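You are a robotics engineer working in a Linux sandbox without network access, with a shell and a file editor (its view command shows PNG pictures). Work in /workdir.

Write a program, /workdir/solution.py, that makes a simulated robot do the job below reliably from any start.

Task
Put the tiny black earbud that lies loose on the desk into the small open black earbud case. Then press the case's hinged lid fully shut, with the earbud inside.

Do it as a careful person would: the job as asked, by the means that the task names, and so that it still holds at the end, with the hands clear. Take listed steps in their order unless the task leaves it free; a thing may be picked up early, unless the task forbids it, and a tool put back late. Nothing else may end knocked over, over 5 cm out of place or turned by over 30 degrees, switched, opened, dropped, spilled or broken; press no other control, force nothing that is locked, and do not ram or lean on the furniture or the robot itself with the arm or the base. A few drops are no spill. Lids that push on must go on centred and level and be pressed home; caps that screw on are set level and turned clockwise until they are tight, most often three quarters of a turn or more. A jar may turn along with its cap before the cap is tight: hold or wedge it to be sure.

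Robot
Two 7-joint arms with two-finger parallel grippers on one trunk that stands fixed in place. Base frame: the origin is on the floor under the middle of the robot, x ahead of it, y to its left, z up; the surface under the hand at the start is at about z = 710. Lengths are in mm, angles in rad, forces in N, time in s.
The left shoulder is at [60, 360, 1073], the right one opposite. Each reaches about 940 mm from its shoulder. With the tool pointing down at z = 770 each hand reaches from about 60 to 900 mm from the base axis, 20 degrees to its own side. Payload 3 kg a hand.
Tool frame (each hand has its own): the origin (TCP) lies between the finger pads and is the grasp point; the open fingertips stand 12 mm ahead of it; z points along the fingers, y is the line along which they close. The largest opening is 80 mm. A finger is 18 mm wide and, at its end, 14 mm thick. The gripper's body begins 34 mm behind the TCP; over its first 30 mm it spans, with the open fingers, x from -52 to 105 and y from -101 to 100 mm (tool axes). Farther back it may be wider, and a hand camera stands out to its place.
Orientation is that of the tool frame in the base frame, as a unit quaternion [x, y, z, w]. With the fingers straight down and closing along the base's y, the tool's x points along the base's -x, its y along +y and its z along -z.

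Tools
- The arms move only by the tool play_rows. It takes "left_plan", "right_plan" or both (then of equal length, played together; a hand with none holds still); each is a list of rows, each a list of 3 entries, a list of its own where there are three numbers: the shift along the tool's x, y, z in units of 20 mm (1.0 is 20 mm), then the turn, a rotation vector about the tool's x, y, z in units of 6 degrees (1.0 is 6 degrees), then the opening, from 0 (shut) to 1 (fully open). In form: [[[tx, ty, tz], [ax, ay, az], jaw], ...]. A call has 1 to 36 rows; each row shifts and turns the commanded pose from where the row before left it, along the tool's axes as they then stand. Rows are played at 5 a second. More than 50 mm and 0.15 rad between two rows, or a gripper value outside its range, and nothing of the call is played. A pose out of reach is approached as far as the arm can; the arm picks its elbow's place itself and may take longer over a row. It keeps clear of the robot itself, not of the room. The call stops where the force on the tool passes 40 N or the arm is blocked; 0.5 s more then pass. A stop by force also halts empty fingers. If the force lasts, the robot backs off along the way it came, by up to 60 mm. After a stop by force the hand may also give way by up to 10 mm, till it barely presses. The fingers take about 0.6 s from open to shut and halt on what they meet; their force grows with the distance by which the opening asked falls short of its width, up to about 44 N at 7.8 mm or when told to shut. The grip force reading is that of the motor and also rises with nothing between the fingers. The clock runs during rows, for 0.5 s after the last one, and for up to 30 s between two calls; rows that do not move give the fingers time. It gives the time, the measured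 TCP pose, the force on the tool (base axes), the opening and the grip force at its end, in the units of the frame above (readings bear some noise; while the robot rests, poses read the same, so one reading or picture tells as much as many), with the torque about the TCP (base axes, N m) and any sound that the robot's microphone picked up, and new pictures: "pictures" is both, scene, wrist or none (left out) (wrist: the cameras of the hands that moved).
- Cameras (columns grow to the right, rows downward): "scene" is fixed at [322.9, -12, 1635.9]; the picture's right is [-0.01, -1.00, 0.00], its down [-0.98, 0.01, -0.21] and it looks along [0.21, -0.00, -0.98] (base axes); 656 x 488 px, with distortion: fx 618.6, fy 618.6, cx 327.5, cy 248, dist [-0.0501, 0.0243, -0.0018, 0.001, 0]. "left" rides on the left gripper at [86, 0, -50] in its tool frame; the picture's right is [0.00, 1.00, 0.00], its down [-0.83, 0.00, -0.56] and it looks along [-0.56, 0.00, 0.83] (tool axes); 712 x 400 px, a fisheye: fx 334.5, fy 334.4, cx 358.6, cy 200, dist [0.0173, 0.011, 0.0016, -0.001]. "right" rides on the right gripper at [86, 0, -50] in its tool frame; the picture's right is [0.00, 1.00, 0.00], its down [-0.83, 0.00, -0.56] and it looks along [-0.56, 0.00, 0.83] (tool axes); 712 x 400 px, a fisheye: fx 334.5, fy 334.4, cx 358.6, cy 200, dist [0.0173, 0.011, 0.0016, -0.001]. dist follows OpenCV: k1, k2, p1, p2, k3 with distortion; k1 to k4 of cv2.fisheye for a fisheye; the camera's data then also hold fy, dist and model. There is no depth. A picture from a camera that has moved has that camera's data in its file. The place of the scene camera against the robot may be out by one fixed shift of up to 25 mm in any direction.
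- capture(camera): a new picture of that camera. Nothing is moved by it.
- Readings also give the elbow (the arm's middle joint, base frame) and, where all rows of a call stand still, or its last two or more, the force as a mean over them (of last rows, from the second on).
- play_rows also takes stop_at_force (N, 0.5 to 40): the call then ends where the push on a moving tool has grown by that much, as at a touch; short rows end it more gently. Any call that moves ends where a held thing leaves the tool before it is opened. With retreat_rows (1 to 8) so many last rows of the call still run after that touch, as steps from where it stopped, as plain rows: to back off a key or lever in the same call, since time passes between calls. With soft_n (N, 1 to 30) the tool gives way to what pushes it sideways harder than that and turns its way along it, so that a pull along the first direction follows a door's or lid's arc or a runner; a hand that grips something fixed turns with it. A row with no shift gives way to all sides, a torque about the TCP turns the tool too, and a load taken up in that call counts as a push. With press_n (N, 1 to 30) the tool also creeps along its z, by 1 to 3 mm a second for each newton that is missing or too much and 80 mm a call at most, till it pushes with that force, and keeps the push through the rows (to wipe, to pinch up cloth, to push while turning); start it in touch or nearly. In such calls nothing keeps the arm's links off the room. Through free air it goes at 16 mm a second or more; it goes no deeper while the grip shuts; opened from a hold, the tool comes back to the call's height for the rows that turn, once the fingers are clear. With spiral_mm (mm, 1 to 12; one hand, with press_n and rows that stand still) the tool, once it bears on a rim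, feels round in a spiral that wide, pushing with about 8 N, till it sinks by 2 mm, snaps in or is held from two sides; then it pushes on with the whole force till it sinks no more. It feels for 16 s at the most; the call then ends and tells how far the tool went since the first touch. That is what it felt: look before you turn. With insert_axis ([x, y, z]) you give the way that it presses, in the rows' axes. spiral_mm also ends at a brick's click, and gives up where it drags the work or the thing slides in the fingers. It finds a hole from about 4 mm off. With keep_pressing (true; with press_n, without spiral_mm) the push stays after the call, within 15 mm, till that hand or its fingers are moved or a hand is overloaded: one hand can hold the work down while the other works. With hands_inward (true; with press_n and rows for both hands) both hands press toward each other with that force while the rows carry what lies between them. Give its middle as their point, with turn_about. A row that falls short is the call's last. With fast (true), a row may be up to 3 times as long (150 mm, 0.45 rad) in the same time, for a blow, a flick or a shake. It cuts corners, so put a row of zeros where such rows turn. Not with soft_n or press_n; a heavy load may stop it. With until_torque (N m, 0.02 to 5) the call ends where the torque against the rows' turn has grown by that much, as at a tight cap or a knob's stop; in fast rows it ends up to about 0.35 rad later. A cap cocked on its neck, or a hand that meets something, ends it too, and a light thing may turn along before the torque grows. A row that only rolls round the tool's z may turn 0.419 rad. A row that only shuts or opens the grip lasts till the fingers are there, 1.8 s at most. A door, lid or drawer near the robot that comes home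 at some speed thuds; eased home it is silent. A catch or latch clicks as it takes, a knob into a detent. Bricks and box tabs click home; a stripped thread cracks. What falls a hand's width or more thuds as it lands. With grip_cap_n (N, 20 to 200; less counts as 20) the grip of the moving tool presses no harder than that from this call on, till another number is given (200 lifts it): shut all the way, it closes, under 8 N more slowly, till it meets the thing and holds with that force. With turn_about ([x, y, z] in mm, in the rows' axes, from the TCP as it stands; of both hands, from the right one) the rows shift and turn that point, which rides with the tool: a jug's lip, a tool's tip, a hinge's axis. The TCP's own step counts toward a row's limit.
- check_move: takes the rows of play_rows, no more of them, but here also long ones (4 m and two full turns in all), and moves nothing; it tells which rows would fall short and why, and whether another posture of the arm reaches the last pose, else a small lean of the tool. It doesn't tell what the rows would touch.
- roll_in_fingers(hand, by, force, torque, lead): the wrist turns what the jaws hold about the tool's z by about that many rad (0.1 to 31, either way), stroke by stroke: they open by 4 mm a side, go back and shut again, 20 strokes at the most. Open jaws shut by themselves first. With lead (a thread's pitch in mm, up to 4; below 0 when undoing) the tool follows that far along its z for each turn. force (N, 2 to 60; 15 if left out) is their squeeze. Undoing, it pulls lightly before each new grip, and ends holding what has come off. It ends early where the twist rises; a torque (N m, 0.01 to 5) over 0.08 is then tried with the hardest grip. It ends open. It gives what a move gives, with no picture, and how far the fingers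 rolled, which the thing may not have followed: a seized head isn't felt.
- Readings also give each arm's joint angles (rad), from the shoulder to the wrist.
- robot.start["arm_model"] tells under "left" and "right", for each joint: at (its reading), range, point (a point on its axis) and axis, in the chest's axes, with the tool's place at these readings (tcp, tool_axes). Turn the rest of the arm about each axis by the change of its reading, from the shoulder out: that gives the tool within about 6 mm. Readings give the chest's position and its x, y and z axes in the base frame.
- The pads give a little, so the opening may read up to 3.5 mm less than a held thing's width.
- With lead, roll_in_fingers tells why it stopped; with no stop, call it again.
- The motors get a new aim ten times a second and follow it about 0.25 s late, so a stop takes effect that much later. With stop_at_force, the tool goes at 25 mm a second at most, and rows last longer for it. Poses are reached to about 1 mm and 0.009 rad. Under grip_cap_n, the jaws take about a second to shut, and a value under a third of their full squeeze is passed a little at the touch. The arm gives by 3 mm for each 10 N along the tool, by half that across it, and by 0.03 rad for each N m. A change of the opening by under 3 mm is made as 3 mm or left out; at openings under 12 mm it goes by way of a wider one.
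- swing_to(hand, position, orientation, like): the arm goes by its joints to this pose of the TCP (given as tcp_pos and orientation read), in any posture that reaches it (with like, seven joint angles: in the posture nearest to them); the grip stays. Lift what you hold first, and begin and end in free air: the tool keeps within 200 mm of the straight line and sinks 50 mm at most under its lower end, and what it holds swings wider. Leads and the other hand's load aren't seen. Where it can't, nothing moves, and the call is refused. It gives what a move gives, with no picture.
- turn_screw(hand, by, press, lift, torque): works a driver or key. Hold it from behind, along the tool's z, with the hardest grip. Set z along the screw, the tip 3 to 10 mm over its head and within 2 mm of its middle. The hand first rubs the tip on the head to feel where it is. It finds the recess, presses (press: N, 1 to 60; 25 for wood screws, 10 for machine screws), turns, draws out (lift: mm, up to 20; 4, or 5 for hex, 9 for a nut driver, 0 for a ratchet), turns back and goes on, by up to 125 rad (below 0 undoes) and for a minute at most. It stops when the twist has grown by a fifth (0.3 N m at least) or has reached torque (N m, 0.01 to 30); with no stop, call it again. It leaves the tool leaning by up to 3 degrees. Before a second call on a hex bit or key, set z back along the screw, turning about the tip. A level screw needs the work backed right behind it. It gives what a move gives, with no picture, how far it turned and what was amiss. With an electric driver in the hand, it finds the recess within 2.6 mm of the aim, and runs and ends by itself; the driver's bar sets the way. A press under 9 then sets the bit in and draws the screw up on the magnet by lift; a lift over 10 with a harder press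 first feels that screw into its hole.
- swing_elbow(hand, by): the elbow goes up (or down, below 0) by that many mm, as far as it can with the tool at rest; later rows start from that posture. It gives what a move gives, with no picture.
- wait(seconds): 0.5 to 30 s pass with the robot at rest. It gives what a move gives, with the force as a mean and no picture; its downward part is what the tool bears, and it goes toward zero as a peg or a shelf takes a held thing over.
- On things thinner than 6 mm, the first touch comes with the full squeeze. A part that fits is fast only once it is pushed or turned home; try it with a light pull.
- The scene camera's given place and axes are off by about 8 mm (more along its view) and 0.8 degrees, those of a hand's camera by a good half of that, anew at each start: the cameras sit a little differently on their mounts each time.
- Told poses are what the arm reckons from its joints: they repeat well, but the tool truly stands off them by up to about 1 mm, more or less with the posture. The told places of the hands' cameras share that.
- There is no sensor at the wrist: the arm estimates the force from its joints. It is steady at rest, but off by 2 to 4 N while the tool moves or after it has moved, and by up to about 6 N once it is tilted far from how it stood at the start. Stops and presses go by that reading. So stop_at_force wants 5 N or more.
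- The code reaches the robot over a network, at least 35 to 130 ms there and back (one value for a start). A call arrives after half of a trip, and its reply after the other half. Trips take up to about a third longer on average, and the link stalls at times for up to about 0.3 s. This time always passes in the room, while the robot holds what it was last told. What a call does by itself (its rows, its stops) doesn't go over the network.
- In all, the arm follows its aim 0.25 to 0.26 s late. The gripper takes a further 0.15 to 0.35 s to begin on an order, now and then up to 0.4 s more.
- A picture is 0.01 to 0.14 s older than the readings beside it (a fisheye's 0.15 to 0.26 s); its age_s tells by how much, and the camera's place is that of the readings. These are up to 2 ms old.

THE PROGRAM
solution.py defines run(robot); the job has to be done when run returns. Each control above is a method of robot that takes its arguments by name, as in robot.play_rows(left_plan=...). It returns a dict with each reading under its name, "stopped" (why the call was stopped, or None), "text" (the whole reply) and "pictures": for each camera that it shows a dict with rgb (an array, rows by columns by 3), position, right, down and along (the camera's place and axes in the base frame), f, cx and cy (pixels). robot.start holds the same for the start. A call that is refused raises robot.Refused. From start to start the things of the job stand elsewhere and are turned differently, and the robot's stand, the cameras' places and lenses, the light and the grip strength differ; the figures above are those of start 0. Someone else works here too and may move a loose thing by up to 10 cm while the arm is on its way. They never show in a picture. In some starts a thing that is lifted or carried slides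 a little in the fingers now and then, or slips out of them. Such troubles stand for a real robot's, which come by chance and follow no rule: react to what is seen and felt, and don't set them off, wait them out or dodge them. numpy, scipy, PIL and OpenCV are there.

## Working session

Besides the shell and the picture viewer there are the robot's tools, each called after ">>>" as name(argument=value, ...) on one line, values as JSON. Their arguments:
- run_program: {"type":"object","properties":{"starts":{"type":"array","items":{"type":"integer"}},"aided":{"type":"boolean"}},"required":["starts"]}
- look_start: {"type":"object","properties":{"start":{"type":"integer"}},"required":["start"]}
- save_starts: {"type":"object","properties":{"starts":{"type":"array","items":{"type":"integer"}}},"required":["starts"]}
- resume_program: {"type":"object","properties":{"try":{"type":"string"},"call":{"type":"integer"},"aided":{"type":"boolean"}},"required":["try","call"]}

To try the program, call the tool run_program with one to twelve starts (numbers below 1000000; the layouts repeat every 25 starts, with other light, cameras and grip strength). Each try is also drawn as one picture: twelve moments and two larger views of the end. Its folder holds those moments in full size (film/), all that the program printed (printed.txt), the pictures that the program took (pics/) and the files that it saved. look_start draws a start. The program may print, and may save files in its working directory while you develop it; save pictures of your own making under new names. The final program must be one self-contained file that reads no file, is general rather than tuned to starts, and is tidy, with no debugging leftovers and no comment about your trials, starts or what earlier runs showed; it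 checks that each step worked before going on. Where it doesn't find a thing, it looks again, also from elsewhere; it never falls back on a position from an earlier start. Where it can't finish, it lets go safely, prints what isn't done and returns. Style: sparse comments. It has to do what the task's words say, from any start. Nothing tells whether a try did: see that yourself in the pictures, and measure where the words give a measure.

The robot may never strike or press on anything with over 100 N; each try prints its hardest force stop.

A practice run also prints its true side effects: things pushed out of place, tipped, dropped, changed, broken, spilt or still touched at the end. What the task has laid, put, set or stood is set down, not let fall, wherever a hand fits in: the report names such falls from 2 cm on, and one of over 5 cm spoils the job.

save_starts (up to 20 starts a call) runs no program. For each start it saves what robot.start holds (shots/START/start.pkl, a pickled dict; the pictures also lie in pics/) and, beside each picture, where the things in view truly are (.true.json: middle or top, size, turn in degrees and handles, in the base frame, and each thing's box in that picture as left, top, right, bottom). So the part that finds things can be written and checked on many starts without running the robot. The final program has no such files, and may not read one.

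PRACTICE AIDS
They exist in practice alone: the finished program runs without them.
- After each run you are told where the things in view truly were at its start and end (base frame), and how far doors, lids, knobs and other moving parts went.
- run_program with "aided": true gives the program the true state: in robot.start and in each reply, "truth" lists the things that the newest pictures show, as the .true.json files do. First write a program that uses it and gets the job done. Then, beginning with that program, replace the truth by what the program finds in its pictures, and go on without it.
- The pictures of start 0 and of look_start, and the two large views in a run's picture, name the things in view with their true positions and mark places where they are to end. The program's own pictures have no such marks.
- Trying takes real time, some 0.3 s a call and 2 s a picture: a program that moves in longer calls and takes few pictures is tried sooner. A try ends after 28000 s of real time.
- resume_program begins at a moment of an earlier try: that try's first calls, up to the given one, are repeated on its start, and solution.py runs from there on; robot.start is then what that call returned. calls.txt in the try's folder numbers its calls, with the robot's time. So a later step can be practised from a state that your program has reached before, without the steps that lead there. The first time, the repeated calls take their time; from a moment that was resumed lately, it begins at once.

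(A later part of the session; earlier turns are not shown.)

```bash
cd /workdir && ls -la . src dev && wc -l src/*.py && cat src/a_geometry.py
```

```text
.:
total 84
drwxr-xr-x  8 agent agent  4096 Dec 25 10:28 .
drwxr-xr-x 22 root  root   4096 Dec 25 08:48 ..
drwxr-xr-x  2 agent agent  4096 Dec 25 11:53 dev
drwxr-xr-x  2 agent agent  4096 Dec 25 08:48 pics
drwxr-xr-x 35 agent agent  4096 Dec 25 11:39 runs
drwxr-xr-x 42 agent agent  4096 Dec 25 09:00 shots
-rw-r--r--  1 agent agent 47946 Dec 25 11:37 solution.py
drwxr-xr-x  2 agent agent  4096 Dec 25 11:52 src
drwxr-xr-x  3 agent agent  4096 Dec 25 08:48 start0
-rw-r--r--  1 agent agent   949 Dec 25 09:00 summ.py

dev:
total 62648
drwxr-xr-x 2 agent agent     4096 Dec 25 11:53 .
drwxr-xr-x 8 agent agent     4096 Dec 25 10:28 ..
-rw-r--r-- 1 agent agent     2740 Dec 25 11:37 aided.py
-rwxr-xr-x 1 agent agent      370 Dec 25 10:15 build.sh
-rw-r--r-- 1 agent agent     1034 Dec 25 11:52 c1.py
-rw-r--r-- 1 agent agent     1209 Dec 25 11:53 c2.py
-rw-r--r-- 1 agent agent      679 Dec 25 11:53 c3.py
-rw-r--r-- 1 agent agent     1383 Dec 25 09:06 cam.py
-rw-r--r-- 1 agent agent     1060 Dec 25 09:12 d1.pkl
-rw-r--r-- 1 agent agent    19531 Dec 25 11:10 d_plan_via.bak
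-rw-r--r-- 1 agent agent     1561 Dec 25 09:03 e1.py
-rw-r--r-- 1 agent agent     1138 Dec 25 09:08 e2.py
-rw-r--r-- 1 agent agent     1526 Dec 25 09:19 e3.py
-rw-r--r-- 1 agent agent     4416 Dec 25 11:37 fake.py
-rw-r--r-- 1 agent agent     2928 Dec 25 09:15 feas.py
-rw-r--r-- 1 agent agent     2099 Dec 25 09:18 feas2.py
-rw-r--r-- 1 agent agent     1735 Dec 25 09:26 feas3.py
-rw-r--r-- 1 agent agent     5871 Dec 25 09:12 fit0.py
-rw-r--r-- 1 agent agent     2168 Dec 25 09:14 kin0.py
-rw-r--r-- 1 agent agent     2263 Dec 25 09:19 lib0.py
-rw-r--r-- 1 agent agent 25955253 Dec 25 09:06 log1.pkl
-rw-r--r-- 1 agent agent 22433406 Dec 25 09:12 log2.pkl
-rw-r--r-- 1 agent agent 15528214 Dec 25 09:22 log3.pkl
-rw-r--r-- 1 agent agent      526 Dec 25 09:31 m1.py
-rw-r--r-- 1 agent agent      400 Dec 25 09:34 m2.py
-rwxr-xr-x 1 agent agent      176 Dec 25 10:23 mk.sh
-rw-r--r-- 1 agent agent      757 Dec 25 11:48 sheet.py
-rw-r--r-- 1 agent agent      679 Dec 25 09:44 t1.py
-rw-r--r-- 1 agent agent      985 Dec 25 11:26 t10.py
-rw-r--r-- 1 agent agent      699 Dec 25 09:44 t2.py
-rw-r--r-- 1 agent agent     1515 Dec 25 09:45 t3.py
-rw-r--r-- 1 agent agent     1235 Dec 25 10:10 t4.py
-rw-r--r-- 1 agent agent      862 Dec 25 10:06 t5.py
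-rw-r--r-- 1 agent agent     1848 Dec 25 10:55 t6.py
-rw-r--r-- 1 agent agent     1184 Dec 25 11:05 t7.py
-rw-r--r-- 1 agent agent     1068 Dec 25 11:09 t8.py
-rw-r--r-- 1 agent agent      571 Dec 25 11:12 t9.py
-rw-r--r-- 1 agent agent      811 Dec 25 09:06 v1.py
-rw-r--r-- 1 agent agent     1009 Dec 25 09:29 v10.py
-rw-r--r-- 1 agent agent      227 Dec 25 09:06 v2.py
-rw-r--r-- 1 agent agent      689 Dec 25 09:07 v3.py
-rw-r--r-- 1 agent agent     1755 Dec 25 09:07 v4.py
-rw-r--r-- 1 agent agent     1019 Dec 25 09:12 v5.py
-rw-r--r-- 1 agent agent      851 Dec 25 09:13 v6.py
-rw-r--r-- 1 agent agent     1613 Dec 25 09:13 v7.py
-rw-r--r-- 1 agent agent     1152 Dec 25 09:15 v8.py
-rw-r--r-- 1 agent agent      211 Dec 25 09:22 v9.py
-rw-r--r-- 1 agent agent     1225 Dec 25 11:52 vl.py
-rw-r--r-- 1 agent agent     1379 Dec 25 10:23 x_lid.py
-rw-r--r-- 1 agent agent     2064 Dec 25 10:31 x_lid2.py
-rw-r--r-- 1 agent agent     1590 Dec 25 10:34 x_lid3.py
-rw-r--r-- 1 agent agent     1510 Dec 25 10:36 x_lid4.py
-rw-r--r-- 1 agent agent      400 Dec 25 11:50 z1.py

src:
total 72
drwxr-xr-x 2 agent agent  4096 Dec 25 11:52 .
drwxr-xr-x 8 agent agent  4096 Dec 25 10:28 ..
-rw-r--r-- 1 agent agent 10255 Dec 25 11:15 a_geometry.py
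-rw-r--r-- 1 agent agent 11600 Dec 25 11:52 b_vision.py
-rw-r--r-- 1 agent agent  6428 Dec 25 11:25 c_arm.py
-rw-r--r-- 1 agent agent 21241 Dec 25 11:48 d_plan.py
-rw-r--r-- 1 agent agent  7225 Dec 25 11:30 e_job.py
  264 src/a_geometry.py
  212 src/b_vision.py
  123 src/c_arm.py
  391 src/d_plan.py
  165 src/e_job.py
 1155 total
"""Put the loose earbud into its open case, then press the lid shut.

Lengths are in mm and angles in degrees. The place of a thing is [x, y, z, yaw], with the lid's
angle added for the case. A hand pose is [x, y, z, yaw, pitch, opening].
"""
import functools

import cv2
import numpy as np
from scipy import ndimage, optimize, signal, sparse, spatial
from scipy.spatial.transform import Rotation

DESK = 710.0
MAT = 4.0

CASE_HALF = np.array([32.65, 17.65])
CASE_CORNER, CASE_WALL, CASE_FLOOR, CASE_RIM = 14.0, 2.4, 3.5, 20.0
HINGE = np.array([0.0, 17.2, CASE_RIM])
LID, LID_LENGTH, LID_OPEN = 12.3, 36.0, 100.0
UPRIGHT, LEANING = 58, 48  # a lid that stands steeper than the first is drawn over to the second
BUD_RADIUS, BUD_HEIGHT = 9.0, 12.0

RELEASE = 5.0  # the jaws open by this much to let go inside the case
ROOMY, TIGHT, GRAZING = 22.0, 7.0, 3.0  # distances from the furniture: wanted, usual least, last resort

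SPAN = np.array([1, 1, 1, 2.7, 3, 0.3])
BARRED = 1e6
RANDOM = np.random.default_rng(0)


class Retry(Exception):
    """A step did not work; look again and start it anew."""


class OutOfReach(Retry):
    """The working hand has no safe way to do a step."""


# ---------------------------------------------------------------- geometry

def unit(v):
    return v / np.linalg.norm(v, axis=-1, keepdims=True)


def wrap(angle, period=360):
    return (angle + period / 2) % period - period / 2


def combine(*choices):
    return np.stack(np.meshgrid(*choices, indexing="ij"), -1).reshape(-1, len(choices)).astype(float)


def heading(angle):
    return np.stack([np.cos(np.radians(angle)), np.sin(np.radians(angle))], -1)


def turn(axis, angle):
    return Rotation.from_euler(axis, angle, degrees=True).as_matrix()


def to_world(points, place):
    return points @ turn("z", place[3]).T + place[:3]


def to_local(points, place):
    return (points - place[:3]) @ turn("z", place[3])


def attach(poses, place):
    """Poses given in a thing's frame, in the base frame."""
    return np.concatenate([to_world(poses[..., :3], place), poses[..., 3:] + [place[3], 0, 0]], -1)


def tool_axes(pose):
    yaw, pitch = np.radians(pose[..., 3]), np.radians(pose[..., 4])
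    c, s, level, lean = np.cos(yaw), np.sin(yaw), np.cos(pitch), np.sin(pitch)
    columns = ([-c * level, -s * level, lean], [-s, c, 0 * c], [-c * lean, -s * lean, -level])
    return np.stack([np.stack(column, -1) for column in columns], -1)


def shifted(poses, by):
    return poses + np.concatenate([by, np.zeros_like(by)], -1)


def raised(poses, by):
    return poses + [0, 0, by, 0, 0, 0]


def opened(poses, opening):
    return poses * [1, 1, 1, 1, 1, 0] + [0, 0, 0, 0, 0, opening]


def span(a, b):
    """About how far the hand's outer parts go between two poses."""
    return np.linalg.norm((b - a) * SPAN, axis=-1)


def between(path, step):
    """Evenly spaced poses along the path or paths, without the first."""
    legs = [np.linspace(a, b, int(span(a, b).max(initial=0) // step) + 2)[1:] for a, b in zip(path[:-1], path[1:])]
    return np.concatenate([np.asarray(path)[:0], *legs])


def box_points(low, high, step):
    points = combine(*(np.linspace(a, b, int((b - a) / step) + 2) for a, b in zip(low, high)))
    return points[((points == low) | (points == high)).any(1)]


def circle(radius, z, count):
    angle = np.linspace(0, 2 * np.pi, count, endpoint=False)
    return np.c_[radius * np.cos(angle), radius * np.sin(angle), np.full(count, z)]


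def box_gap(points, low, high, corner=0.0):
    """Signed distance from a box whose upright edges are rounded."""
    x, y, z = np.moveaxis(np.maximum(np.subtract(low, points), np.subtract(points, high)), -1, 0)
    return edge_gap(edge_gap(x + corner, y + corner) - corner, z)


def rod_gap(points, a, b, radius, far_radius=None):
    length = np.linalg.norm(np.subtract(b, a))
    offset = points - a
    along = offset @ np.subtract(b, a) / length
    across = np.sqrt(np.maximum((offset ** 2).sum(-1) - along ** 2, 0))
    across -= np.interp(along, [0, length], [radius, far_radius or radius])
    return edge_gap(across, np.maximum(-along, along - length))


def edge_gap(a, b):
    return np.hypot(np.maximum(a, 0), np.maximum(b, 0)) + np.minimum(np.maximum(a, b), 0)


def lid_gap(points, case):
    shut = (to_local(points, case) - HINGE) @ turn("x", -case[4]) + HINGE
    return box_gap(shut, [-CASE_HALF[0], HINGE[1] - LID_LENGTH, CASE_RIM], [*CASE_HALF, CASE_RIM + LID], CASE_CORNER)


def case_gap(points, case):
    gap = np.linalg.norm(points - case[:3], axis=-1) - 75
    near = gap < 30
    local, inner = to_local(points[near], case), CASE_HALF - CASE_WALL
    body = np.maximum(box_gap(local, [*-CASE_HALF, 0], [*CASE_HALF, CASE_RIM], CASE_CORNER),
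                      -box_gap(local, [*-inner, CASE_FLOOR], [*inner, 99], CASE_CORNER - CASE_WALL))
    gap[near] = np.minimum(body, lid_gap(points[near], case))
    return gap


def bud_gap(points, bud):
    return rod_gap(points, bud[:3], bud[:3] + [0, 0, BUD_HEIGHT], BUD_RADIUS)


# ---------------------------------------------------------------- the hand's shape, in the tool frame

def marked(points, side):
    """Points with a fourth entry: 1 or -1 on a finger, 0 where they don't move with the jaws."""
    return np.c_[points * [1, side or 1, 1], np.full(len(points), side)]


FINGER_TIP = box_points([-8.75, 0, -4.6], [8.75, 14.3, 12], 4.5)
FINGER_LINK = np.array([(x, 12 + out * 10 + y, -4.6 - back) for x, y, back, out in
                        ((x, y, back, min(back / 16.4, 1)) for x, y, back in
                         box_points([-10.5, -4, 3], [10.5, 4.5, 29], 7))])
FINGERS = np.vstack([marked(part, side) for side in (1, -1) for part in (FINGER_TIP, FINGER_LINK)])
TIP_SKIN = np.vstack([marked(box_points([-8.75, 0, -4.6], [8.75, 14.3, 12], 0.8), side) for side in (1, -1)])
PALM = marked(np.vstack([
    box_points([-21, -102, -118], [21, 102, -34], 17),
    box_points([-53, -17, -85], [-30, 17, -47], 18),
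    box_points([72, -15, -85], [106, 15, -50], 18),
    box_points([-22, -92, -160], [22, -45, -118], 24),
    np.linspace([25, 0, -103], [75, 0, -80], 5),
    circle(33, -95, 10),
    *(circle(45, z, 14) for z in range(-112, -300, -22))]), 0)
HAND = np.vstack([FINGERS, PALM])


def placed(shape, poses):
    axes = np.swapaxes(tool_axes(poses), -1, -2)
    spread = shape[:, 3:] * (poses[..., None, 5:] / 2 * axes[..., 1:2, :])
    return shape[:, :3] @ axes + spread + poses[..., None, :3]


def least(gap, shape, poses):
    """The smallest gap of any point of the shape, for each pose."""
    flat = poses.reshape(-1, 6)
    gaps = [gap(placed(shape, flat[i:i + 200])).min(1) for i in range(0, len(flat), 200)]
    return np.concatenate(gaps or [[]]).reshape(poses.shape[:-1])


def tip_drop(pitch):
    """How far the lowest corner of a finger lies under the TCP."""
    return 12 * np.cos(np.radians(pitch)) + 8.75 * np.abs(np.sin(np.radians(pitch)))


# ---------------------------------------------------------------- the workstation

class Room:
    """The desk and what stands on it, laid out from the near left corner of its mat."""

    FRONT, LEFT, MAT_DEPTH = -4.5, 397.5, 338.5
    MIC = np.array([121.5, 216.5, 149.5])
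    MIC_AXIS = np.array([-0.385, -0.894, -0.232])
    CELL = 8.0

    def __init__(self, corner):
        self.corner = corner
        self.origin = corner[:3] + [-400, -480, -10]
        shape = (135, 150, 85)
        cells = np.moveaxis(np.indices(shape, np.float32), 0, -1) * self.CELL + self.origin
        self.field = np.array([self.furniture(to_local(layer, corner)) for layer in cells], np.float32)

    def furniture(self, p):
        mic, axis = self.MIC, self.MIC_AXIS
        return np.min([
            rod_gap(p, mic + 75 * axis, mic + 63 * axis, 21, 28),
            rod_gap(p, mic + 63 * axis, mic - 65 * axis, 28),
            rod_gap(p, mic - 60 * axis, mic - 130 * axis, 20),
            rod_gap(p, [157, 310, 178], [258, 357, 174], 19),  # the microphone's boom
            rod_gap(p, [33, 325, 90], [248, 352, 115], 15),
            rod_gap(p, [33, 325, 0], [33, 325, 110], 20),
            rod_gap(p, [248, 352, 90], [248, 352, 195], 20),
            box_gap(p, [-18, 285, -20], [65, 361, 20]),
            rod_gap(p, [318.5, 98.5, 0], [318.5, 98.5, 172], 31, 42),  # tumbler
            box_gap(p, [160, 385, -20], [255, 570, 192]),  # headset
            box_gap(p, [2, -600, -20], [228, -162, 28]),  # keyboard
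            box_gap(p, [342, -900, -20], [800, 22, 165]),  # phone, monitors and their riser
            box_gap(p, [362, -900, -20], [800, 152, 100]),
            box_gap(p, [447, -900, 220], [800, 158, 700]),
            box_gap(p, [455, 220, -20], [800, 370, 280])], 0)  # lamp

    def gap(self, points):
        cells = np.moveaxis((points - self.origin) / self.CELL, -1, 0)
        return ndimage.map_coordinates(self.field, cells, order=1, mode="nearest", prefilter=False)

    def mat_gap(self, points):
        return box_gap(to_local(points, self.corner), [0, -900, -400], [self.MAT_DEPTH, 0, MAT], 8)

    def ground_gap(self, points):
        """Distance from the desk top, the mat and the robot's own shelf."""
        gap = points[..., 2] - DESK
        low = gap < 60
        desk = edge_gap(gap[low], -3 - self.from_edge(points[low]))
        shelf = box_gap(points[low], [-500, -900, 0], [185, 900, 742])
        gap[low] = np.min([desk, self.mat_gap(points[low]), shelf], 0)
        return gap

    def sky(self, place):
        """How much room there is above a place."""
        return self.gap(place[:3] + np.outer([70, 110, 150, 190], [0, 0, 1])).min()

    def bay(self):
        """Points of the bare desk with plenty of room above them."""
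        points = to_world(combine(range(40, 180, 10), range(45, 200, 10), [0]), self.corner)
        return points[[self.sky(point) > 62 for point in points], :2]

    def from_mat_edge(self, points):
        return np.abs(self.mat_gap(points * [1, 1, 0] + [0, 0, DESK - 200]))

    def level(self, points):
        return DESK + MAT * (self.mat_gap(points * [1, 1, 0] + [0, 0, DESK]) < 0)

    def from_edge(self, points):
        local = to_local(points, self.corner)
        return np.minimum(local[..., 0] - self.FRONT, self.LEFT - local[..., 1])
```

```bash
cd /workdir && cat src/b_vision.py && cat src/c_arm.py
```

```text
# ---------------------------------------------------------------- what things look like

def slab(half, corner, levels):
    """The corners of a rounded box, from pairs of height and inset."""
    angle = (np.arange(4)[:, None] * 90 + np.linspace(0, 90, 7)).ravel()
    middle = np.repeat([[1, 1], [-1, 1], [-1, -1], [1, -1]], 7, 0) * (np.array(half) - corner)
    return np.vstack([np.c_[middle + (corner - inset) * heading(angle), np.full(28, z)] for z, inset in levels])


CASE_BODY = slab(CASE_HALF, CASE_CORNER, [(0, 3), (4.3, 0), (18.4, 0), (CASE_RIM, 0.5)])
CASE_LID = slab(CASE_HALF, CASE_CORNER, [(22.7, 1.5), (23.7, 0), (30.2, 0), (32.65, 3.1)])
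BUD_BODY = slab([8.55, 7.05], 5.7, [(0, 1.5), (2, 0), (8, 0), (10, 1.5)])
BUD_TIP = slab([3.8, 3.8], 3.8, [(6.5, 3), (7.5, 1.1), (10.2, 0), (12.9, 1.1), (13.9, 3)]) + [6, 4.1, 0]


def case_parts(case):
    return [to_world(part, case) for part in (CASE_BODY, (CASE_LID - HINGE) @ turn("x", case[4]) + HINGE)]


def bud_parts(bud):
    return [to_world(part, bud) for part in (BUD_BODY, BUD_TIP)]


def silhouette(parts, step, view, place):
    """The outline of a thing made of convex parts: its points, as a function of the place, and their normals."""
    offsets = [part - view.eye() for part in parts(place)]
    sight = np.vstack(offsets).mean(0)
    right = unit(np.cross(sight, view.axes[1]))
    frame = np.array([right, np.cross(unit(sight), right)])
    flats = [(part @ frame.T * (sight @ sight / np.maximum(part @ sight, 1))[:, None]) for part in offsets]
    hulls = [spatial.ConvexHull(flat) for flat in flats]
    picks, first, weights, normals = np.eye(sum(map(len, flats))), 0, [], []
    for flat, hull in zip(flats, hulls):
        a, b = hull.vertices, np.roll(hull.vertices, -1)
        sides = flat[b] - flat[a]
        marks = np.r_[0, np.cumsum(np.linalg.norm(sides, axis=1))]
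        side, share = np.divmod(np.interp(np.linspace(0, marks[-1], int(min(marks[-1] / step, 200)), endpoint=False),
                                          marks, range(len(marks))), 1)
        side, share = side.astype(int), share[:, None]
        points = np.c_[flat[a[side]] + share * sides[side], np.ones(len(side))]
        bare = np.all([(points @ other.equations.T).max(1) > 1.5 for other in hulls if other is not hull], 0)
        weights.append((picks[first + a[side]] * (1 - share) + picks[first + b[side]] * share)[bare])
        normals.append(unit(sides[side][bare, ::-1] * [1, -1]) @ frame)
        first += len(flat)
    weights = np.vstack(weights)
    return lambda moved: weights @ np.vstack(parts(moved)), np.vstack(normals)


case_outline = functools.partial(silhouette, case_parts, 2.5)
bud_outline = functools.partial(silhouette, bud_parts, 1.2)


def mat_outline(view, corner):
    depth = Room.MAT_DEPTH
    edges = [((14, 0), (depth - 14, 0), (0, 1), 60), ((0, -14), (0, -130), (-1, 0), 20), ((depth, -14), (depth, -100), (1, 0), 15)]
    points = np.vstack([np.linspace([*a, 0], [*b, 0], count) for a, b, _, count in edges])
    normals = np.vstack([np.tile([*normal, 0], (count, 1)) for *_, normal, count in edges])
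    points[:, 2] = MAT * (((to_local(view.eye(), corner) - points) * normals).sum(1) < 0)
    return functools.partial(to_world, points), normals @ turn("z", corner[3]).T


def desk_outline(corner):
    """Points of the desk's front and left edges, with normals that point to the bright side."""
    points = np.vstack([np.linspace([Room.FRONT, 10, 0], [Room.FRONT, 270, 0], 40),
                        np.linspace([80, Room.LEFT, 0], [330, Room.LEFT, 0], 15)])
    return to_world(points, corner), np.repeat([[1, 0, 0], [0, -1, 0]], [40, 15], 0) @ turn("z", corner[3]).T


PAD_EDGES = [((8.75, 9.3, -3), (8.75, 9.3, 9), (0, 1, 0)), ((8.75, 3.5, 10.8), (8.75, 8, 10.8), (0, 0, 1)),
             ((-8.75, 3.5, -4.7), (-8.75, 7, -4.7), (-1, 0, 0))]


def pad_outline(view, _=None):
    """The edges of the dark finger pads."""
    points = np.vstack([np.linspace(a, b, 8) for a, b, _ in PAD_EDGES]) + [0, view.opening / 2, 0]
    normals = np.repeat([normal for *_, normal in PAD_EDGES], 8, 0)
    points, normals = (np.vstack([part, part * [1, -1, 1]]) @ view.tool.T for part in (points, normals))
    return lambda _: points + view.tcp, normals


# ---------------------------------------------------------------- a hand camera's picture

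class View:
    """The mount is the camera's error against its given place: a shift and a turn in the tool frame."""

    def __init__(self, picture, tcp, tool, opening, mount, laden=False):
        self.tcp, self.tool, self.opening, self.mount, self.laden = tcp, tool, opening, mount, laden
        self.position = np.array(picture["position"], float)
        self.axes = np.array([picture[name] for name in ("right", "down", "along")], float)
        self.focus, self.centre = np.array([picture["f"], picture["fy"]]), np.array([picture["cx"], picture["cy"]])
        self.lens = np.r_[np.array(picture["dist"])[::-1], 1]
        self.grey = cv2.GaussianBlur(np.asarray(picture["rgb"], np.float32)[..., :2].mean(2), (0, 0), 0.7)
        self.shades = np.log(self.grey + 6)
        self.clear = self.unblocked()

    def eye(self, mount=None):
        return self.position + self.tool @ (self.mount if mount is None else mount)[:3]

    def project(self, points, mount=None):
        mount = self.mount if mount is None else mount
        axes = self.axes @ Rotation.from_rotvec(self.tool @ mount[3:], degrees=True).as_matrix().T
        rays = (points - self.eye(mount)) @ axes.T
        radius = np.hypot(rays[..., :1], rays[..., 1:2]) + 1e-9
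        angle = np.minimum(np.arctan2(radius, rays[..., 2:]), 1.5)
        return self.centre + self.focus * rays[..., :2] * (angle * np.polyval(self.lens, angle ** 2) / radius)

    def unblocked(self):
        """The pixels that show neither the hand nor the lens's rim."""
        clear = np.zeros(self.grey.shape, np.uint8)
        cv2.circle(clear, self.centre.astype(int).tolist(), int(1.07 * self.focus[0]), 1, -1)
        tip = box_points([-8.75, -1.5, -4.6], [8.75, 14.3, 11], 20) + [0, self.opening / 2, 0]
        link = np.array([(x, self.opening / 2 + y + out, z) for x in (-9, 9) for y in (7, 15) for z, out in ((-4.6, 0), (-24, 16), (-40, 16))])
        parts = [part * [1, side, 1] for part in (tip, link) for side in (1, -1)]
        for part in parts + [box_points([-12, -9, -6], [12, 9, 15], 30)] * self.laden:
            hull = cv2.convexHull(self.project(part @ self.tool.T + self.tcp).astype(np.int32))
            cv2.fillConvexPoly(clear, hull, 0)
        return cv2.erode(clear, np.ones((7, 7), np.uint8), borderValue=0) > 0

    def shows(self, pixels):
        columns, rows = np.moveaxis(np.clip(pixels.round(), 0, np.array(self.grey.shape[::-1]) - 1).astype(int), -1, 0)
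        return self.clear[rows, columns]

    def shade(self, points, masked=True):
        """The logarithm of the brightness at the points, NaN where the picture doesn't show them."""
        pixels = self.project(points)
        shades = ndimage.map_coordinates(self.shades, np.moveaxis(pixels, -1, 0)[::-1], order=1, cval=np.nan)
        return np.where(self.shows(pixels), shades, np.nan) if masked else shades

    def in_sight(self, points, gap):
        """Which points nothing hides, given the distance from what could."""
        toward = self.eye() - points
        far = np.linalg.norm(toward, axis=-1, keepdims=True)
        return np.all([gap(points + toward * np.minimum(way / far, 0.9)) > 2 for way in range(4, 260, 14)], 0)

    def edges(self, points, normals, reach):
        """The steepest rise in brightness along each normal: its pixel, its direction and whether it is distinct."""
        pixels = self.project(points)
        across = unit(self.project(points + 0.1 * normals) - pixels + 1e-9)
        ways = np.arange(-reach - 1, reach + 1.1, 0.25)
        lines = pixels[:, None] + ways[:, None] * across[:, None]
        grey = ndimage.map_coordinates(self.grey, np.moveaxis(lines, -1, 0)[::-1], order=1)
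        rise = grey[:, 8:] - grey[:, :-8]
        rise = rise / np.sqrt(grey[:, 8:] + grey[:, :-8] + 12) if reach > 2 else rise
        best, rows = rise.argmax(1), np.arange(len(points))
        distinct = (best > 0) & (best < rise.shape[1] - 1) & (grey[rows, best + 8] + 6 > 1.2 * (grey[rows, best] + 6))
        return lines[rows, best + 4], across, distinct


# ---------------------------------------------------------------- fitting shapes to pictures

def contrast(view, points, normals, margin, masked=True):
    """For each outline point, from -1 to 1: whether it is dark on its inner side; NaN where it isn't seen."""
    outer, inner = (view.shade(points + side * margin * normals, masked) for side in (1, -1))
    return np.tanh((outer - inner) / 0.4)


def match(views, outline, place, shifts, margin, gap):
    """How well an outline fits the pictures at each shift from the place: 1 at best, less where little is seen."""
    total, seen = np.zeros((2, len(shifts)))
    for view in views:
        points, normals = outline(view, place)
        points = points(place)
        votes = contrast(view, points + shifts[:, None], normals, margin)[:, view.in_sight(points, gap)]
        total += np.nansum(votes, 1) / len(points)
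        seen += np.isfinite(votes).sum(1) / len(points)
    return total / np.maximum(seen + 0.05, 0.5)


def sweep(views, outline, places, reach, step, gap):
    """The best fit on a grid round any of the places."""
    ways = np.arange(-reach, reach + 0.1, step)
    shifts = combine(ways, ways, [0])
    scores = np.array([match(views, outline, place, shifts, max(step, 1.5), gap) for place in places])
    number, shift = np.unravel_index(scores.argmax(), scores.shape)
    return scores.max(), np.r_[places[number][:3] + shifts[shift], places[number][3:]]


def refine(views, things, reaches, gap, free_mount=False):
    """Draw outlines onto the edges near them. Each thing is (outline, place, play); returns the places.

    The views share one mount, which may be fitted along with them.
    """
    mount = views[0].mount
    values = np.concatenate([mount, *(place for _, place, _ in things)])
    play = np.concatenate([MOUNT_PLAY * free_mount, *(play for *_, play in things)])
    free, prior = play > 0, np.r_[np.zeros(6), values[6:]]
    cuts = np.cumsum([6, *(len(place) for _, place, _ in things)])[:-1]

    def residuals(guess, targets):
        values[free] = guess
        error, *places = np.split(values, cuts)
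        return np.concatenate([(guess - prior[free]) / play[free] / 2, *(
            ((view.project(points(places[number])[used], error) - pixels) * across).sum(1)
            for view, number, points, used, pixels, across in targets)])

    for reach in reaches:
        targets = []
        for view in views:
            for number, ((outline, _, _), place) in enumerate(zip(things, np.split(values, cuts)[1:])):
                points, normals = outline(view, place)
                pixels, across, used = view.edges(points(place), normals, reach)
                if outline is not pad_outline:
                    used &= view.shows(pixels) & view.in_sight(points(place), gap)
                targets.append((view, number, points, used, pixels[used], across[used]))
        values[free] = optimize.least_squares(residuals, values[free], args=(targets,), x_scale=play[free],
                                              loss="cauchy", f_scale=max(reach / 4, 0.4), max_nfev=8).x
        mount[:] = values[:6]
    return np.split(values, cuts)[1:]


MOUNT_PLAY = np.array([5, 5, 5, 0.5, 0.5, 0.5])

# ---------------------------------------------------------------- one arm

class Arm:
    def __init__(self, robot, side):
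        self.robot, self.side = robot, side
        model = robot.start["arm_model"][side]
        chest, origin = np.array(robot.start["chest axes"]), np.array(robot.start["chest position"])
        self.zero, self.limits = np.array(model["at"]), np.array(model["range"])
        self.pivots, self.axes = np.array(model["point"]) @ chest + origin, unit(np.array(model["axis"]) @ chest)
        self.tcp, self.tool = np.array(model["tcp"]) @ chest + origin, (np.array(model["tool_axes"]) @ chest).T
        self.home = np.array([390, 440 if side == "left" else -440, 1080, 0, 0, 80.0])
        self.mount = np.zeros(6)
        self.squeezing = False
        self.reply = robot.start
        self.pose = np.zeros(6)
        self.resync()

    def read(self, name):
        return np.array(self.reply[f"{self.side}_{name}"], float)

    def measured(self):
        return self.read("tcp_pos"), Rotation.from_quat(self.read("orientation")).as_matrix()

    def resync(self):
        self.aim = position, axes = self.measured()
        yaw = np.degrees(np.arctan2(-axes[0, 1], axes[1, 1]))
        pitch = np.degrees(np.arctan2(axes[2, 0], -axes[2, 2]))
        self.pose = np.r_[position, self.pose[3] + wrap(yaw - self.pose[3]), pitch, self.read("width")]

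    def play(self, poses, hold=0, **options):
        """One row for each pose. Returns what was heard; a stop raises Retry."""
        poses = list(poses) + [poses[-1]] * hold
        heard = ""
        for first in range(0, len(poses), 36):
            rows = []
            for pose in poses[first:first + 36]:
                (position, axes), self.aim, self.pose = self.aim, (pose[:3], tool_axes(pose)), pose
                twist = Rotation.from_matrix(axes.T @ self.aim[1]).as_rotvec(degrees=True)
                jaw = 0.0 if self.squeezing else float(np.clip(pose[5] / 80, 0, 1))
                rows.append([((pose[:3] - position) @ axes / 20).tolist(), (twist / 6).tolist(), jaw])
            try:
                self.reply = self.robot.play_rows(**{f"{self.side}_plan": rows}, **options)
            except self.robot.Refused as refusal:
                self.resync()
                raise Retry(f"a move was refused: {refusal}")
            heard += " ".join(line for line in self.reply["text"].splitlines() if line.startswith("heard"))
            if self.reply["stopped"] or "now the measured one" in self.reply["text"]:
                self.resync()
                raise Retry(f"the arm stopped: {self.reply['stopped']}")
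        return heard

    def move(self, *path, step=8.0, **options):
        poses = []
        for goal in path:
            start = poses[-1] if poses else self.pose
            if span(start, goal) > 0.01 or not poses:
                poses += [*between(np.array([start, goal]), step), goal]
        return self.play(poses, **options)

    def squeeze(self):
        self.squeezing = True
        self.play([self.pose], hold=9, grip_cap_n=20)
        self.pose = opened(self.pose, self.read("width"))
        return self.pose[5]

    def release(self, opening):
        self.squeezing = False
        self.play([opened(self.pose, opening)], hold=4)

    def unwrapped(self, strokes):
        """The strokes with their yaw in the turn that suits the last joint."""
        way = np.sign(self.axes[6] @ self.tool[:, 2])
        middle = self.pose[3] + way * np.degrees(self.read("joint angles")[6] - self.limits[6].mean())
        strokes = strokes.copy()
        strokes[..., 3] += middle + wrap(strokes[:, :1, 3] - middle) - strokes[:, :1, 3]
        return strokes

    def within_reach(self, poses):
        """A quick test: whether the wrist can lie within an arm's length of the shoulder."""
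        along = tool_axes(poses)[..., 2]
        offset = poses[..., :3] - 207 * along - self.pivots[0]
        ahead = (offset * along).sum(-1)
        return np.hypot(np.linalg.norm(offset - ahead[..., None] * along, axis=-1) - 88, ahead) < 716

    def chain(self, joints):
        axes, shift = np.tile(np.eye(3), (len(joints), 1, 1)), np.zeros((len(joints), 3))
        pivots, hinges = [], []
        for pivot, axis, angle in zip(self.pivots, self.axes, (joints - self.zero).T):
            pivots.append(axes @ pivot + shift)
            hinges.append(axes @ axis)
            axes = axes @ Rotation.from_rotvec(np.outer(angle, axis)).as_matrix()
            shift = pivots[-1] - axes @ pivot
        return axes @ self.tcp + shift, axes @ self.tool, np.array(pivots), np.array(hinges)

    def slack(self, room, path, jump=False):
        """Joint travel (rad) left at each step along paths, moving as the controller does; below 0 where one fails.

        With jump, the way to a path's first pose doesn't count.
        """
        path = np.concatenate([np.broadcast_to(self.pose, path[:1].shape), path])
        joints = np.tile(self.read("joint angles"), (path.shape[1], 1))
        low, high = self.limits.T.copy()
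        low[3] = 0.6  # the arm is stretched out near this elbow angle
        slack = []
        lead = len(between(path[:2], 25)) - 1 if jump else 0
        for poses in between(path, 25):
            for sweep in range(5):
                tcp, axes, pivots, hinges = self.chain(joints)
                twist = Rotation.from_matrix(tool_axes(poses) @ np.swapaxes(axes, 1, 2)).as_rotvec()
                error = np.c_[(poses[:, :3] - tcp) / 1000, twist]
                jacobian = np.concatenate([np.cross(hinges, tcp - pivots) / 1000, hinges], -1).transpose(1, 2, 0)
                square = jacobian @ np.swapaxes(jacobian, 1, 2) + 1e-5 * np.eye(6)
                change = (np.swapaxes(jacobian, 1, 2) @ np.linalg.solve(square, error[..., None]))[..., 0]
                joints = joints + change / np.maximum(np.abs(change).max(1, keepdims=True) / 0.3, 1)
                if sweep and np.mean(np.abs(error).max(1) < 0.02) > 0.9:
                    break
            elbow, wrist, offset = pivots[3], pivots[4], hinges[5] * 78
            links = np.array([wrist, wrist + offset, wrist + offset + 0.25 * (elbow - wrist), (wrist + elbow) / 2, elbow])
            failed = (room.gap(links).min(0) < 68) | (np.abs(error).max(1) > 0.02)
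            slack.append(np.where(failed, -1, np.minimum(joints - low, high - joints).min(1) - 0.1))
        return np.array(slack[lead:])
```

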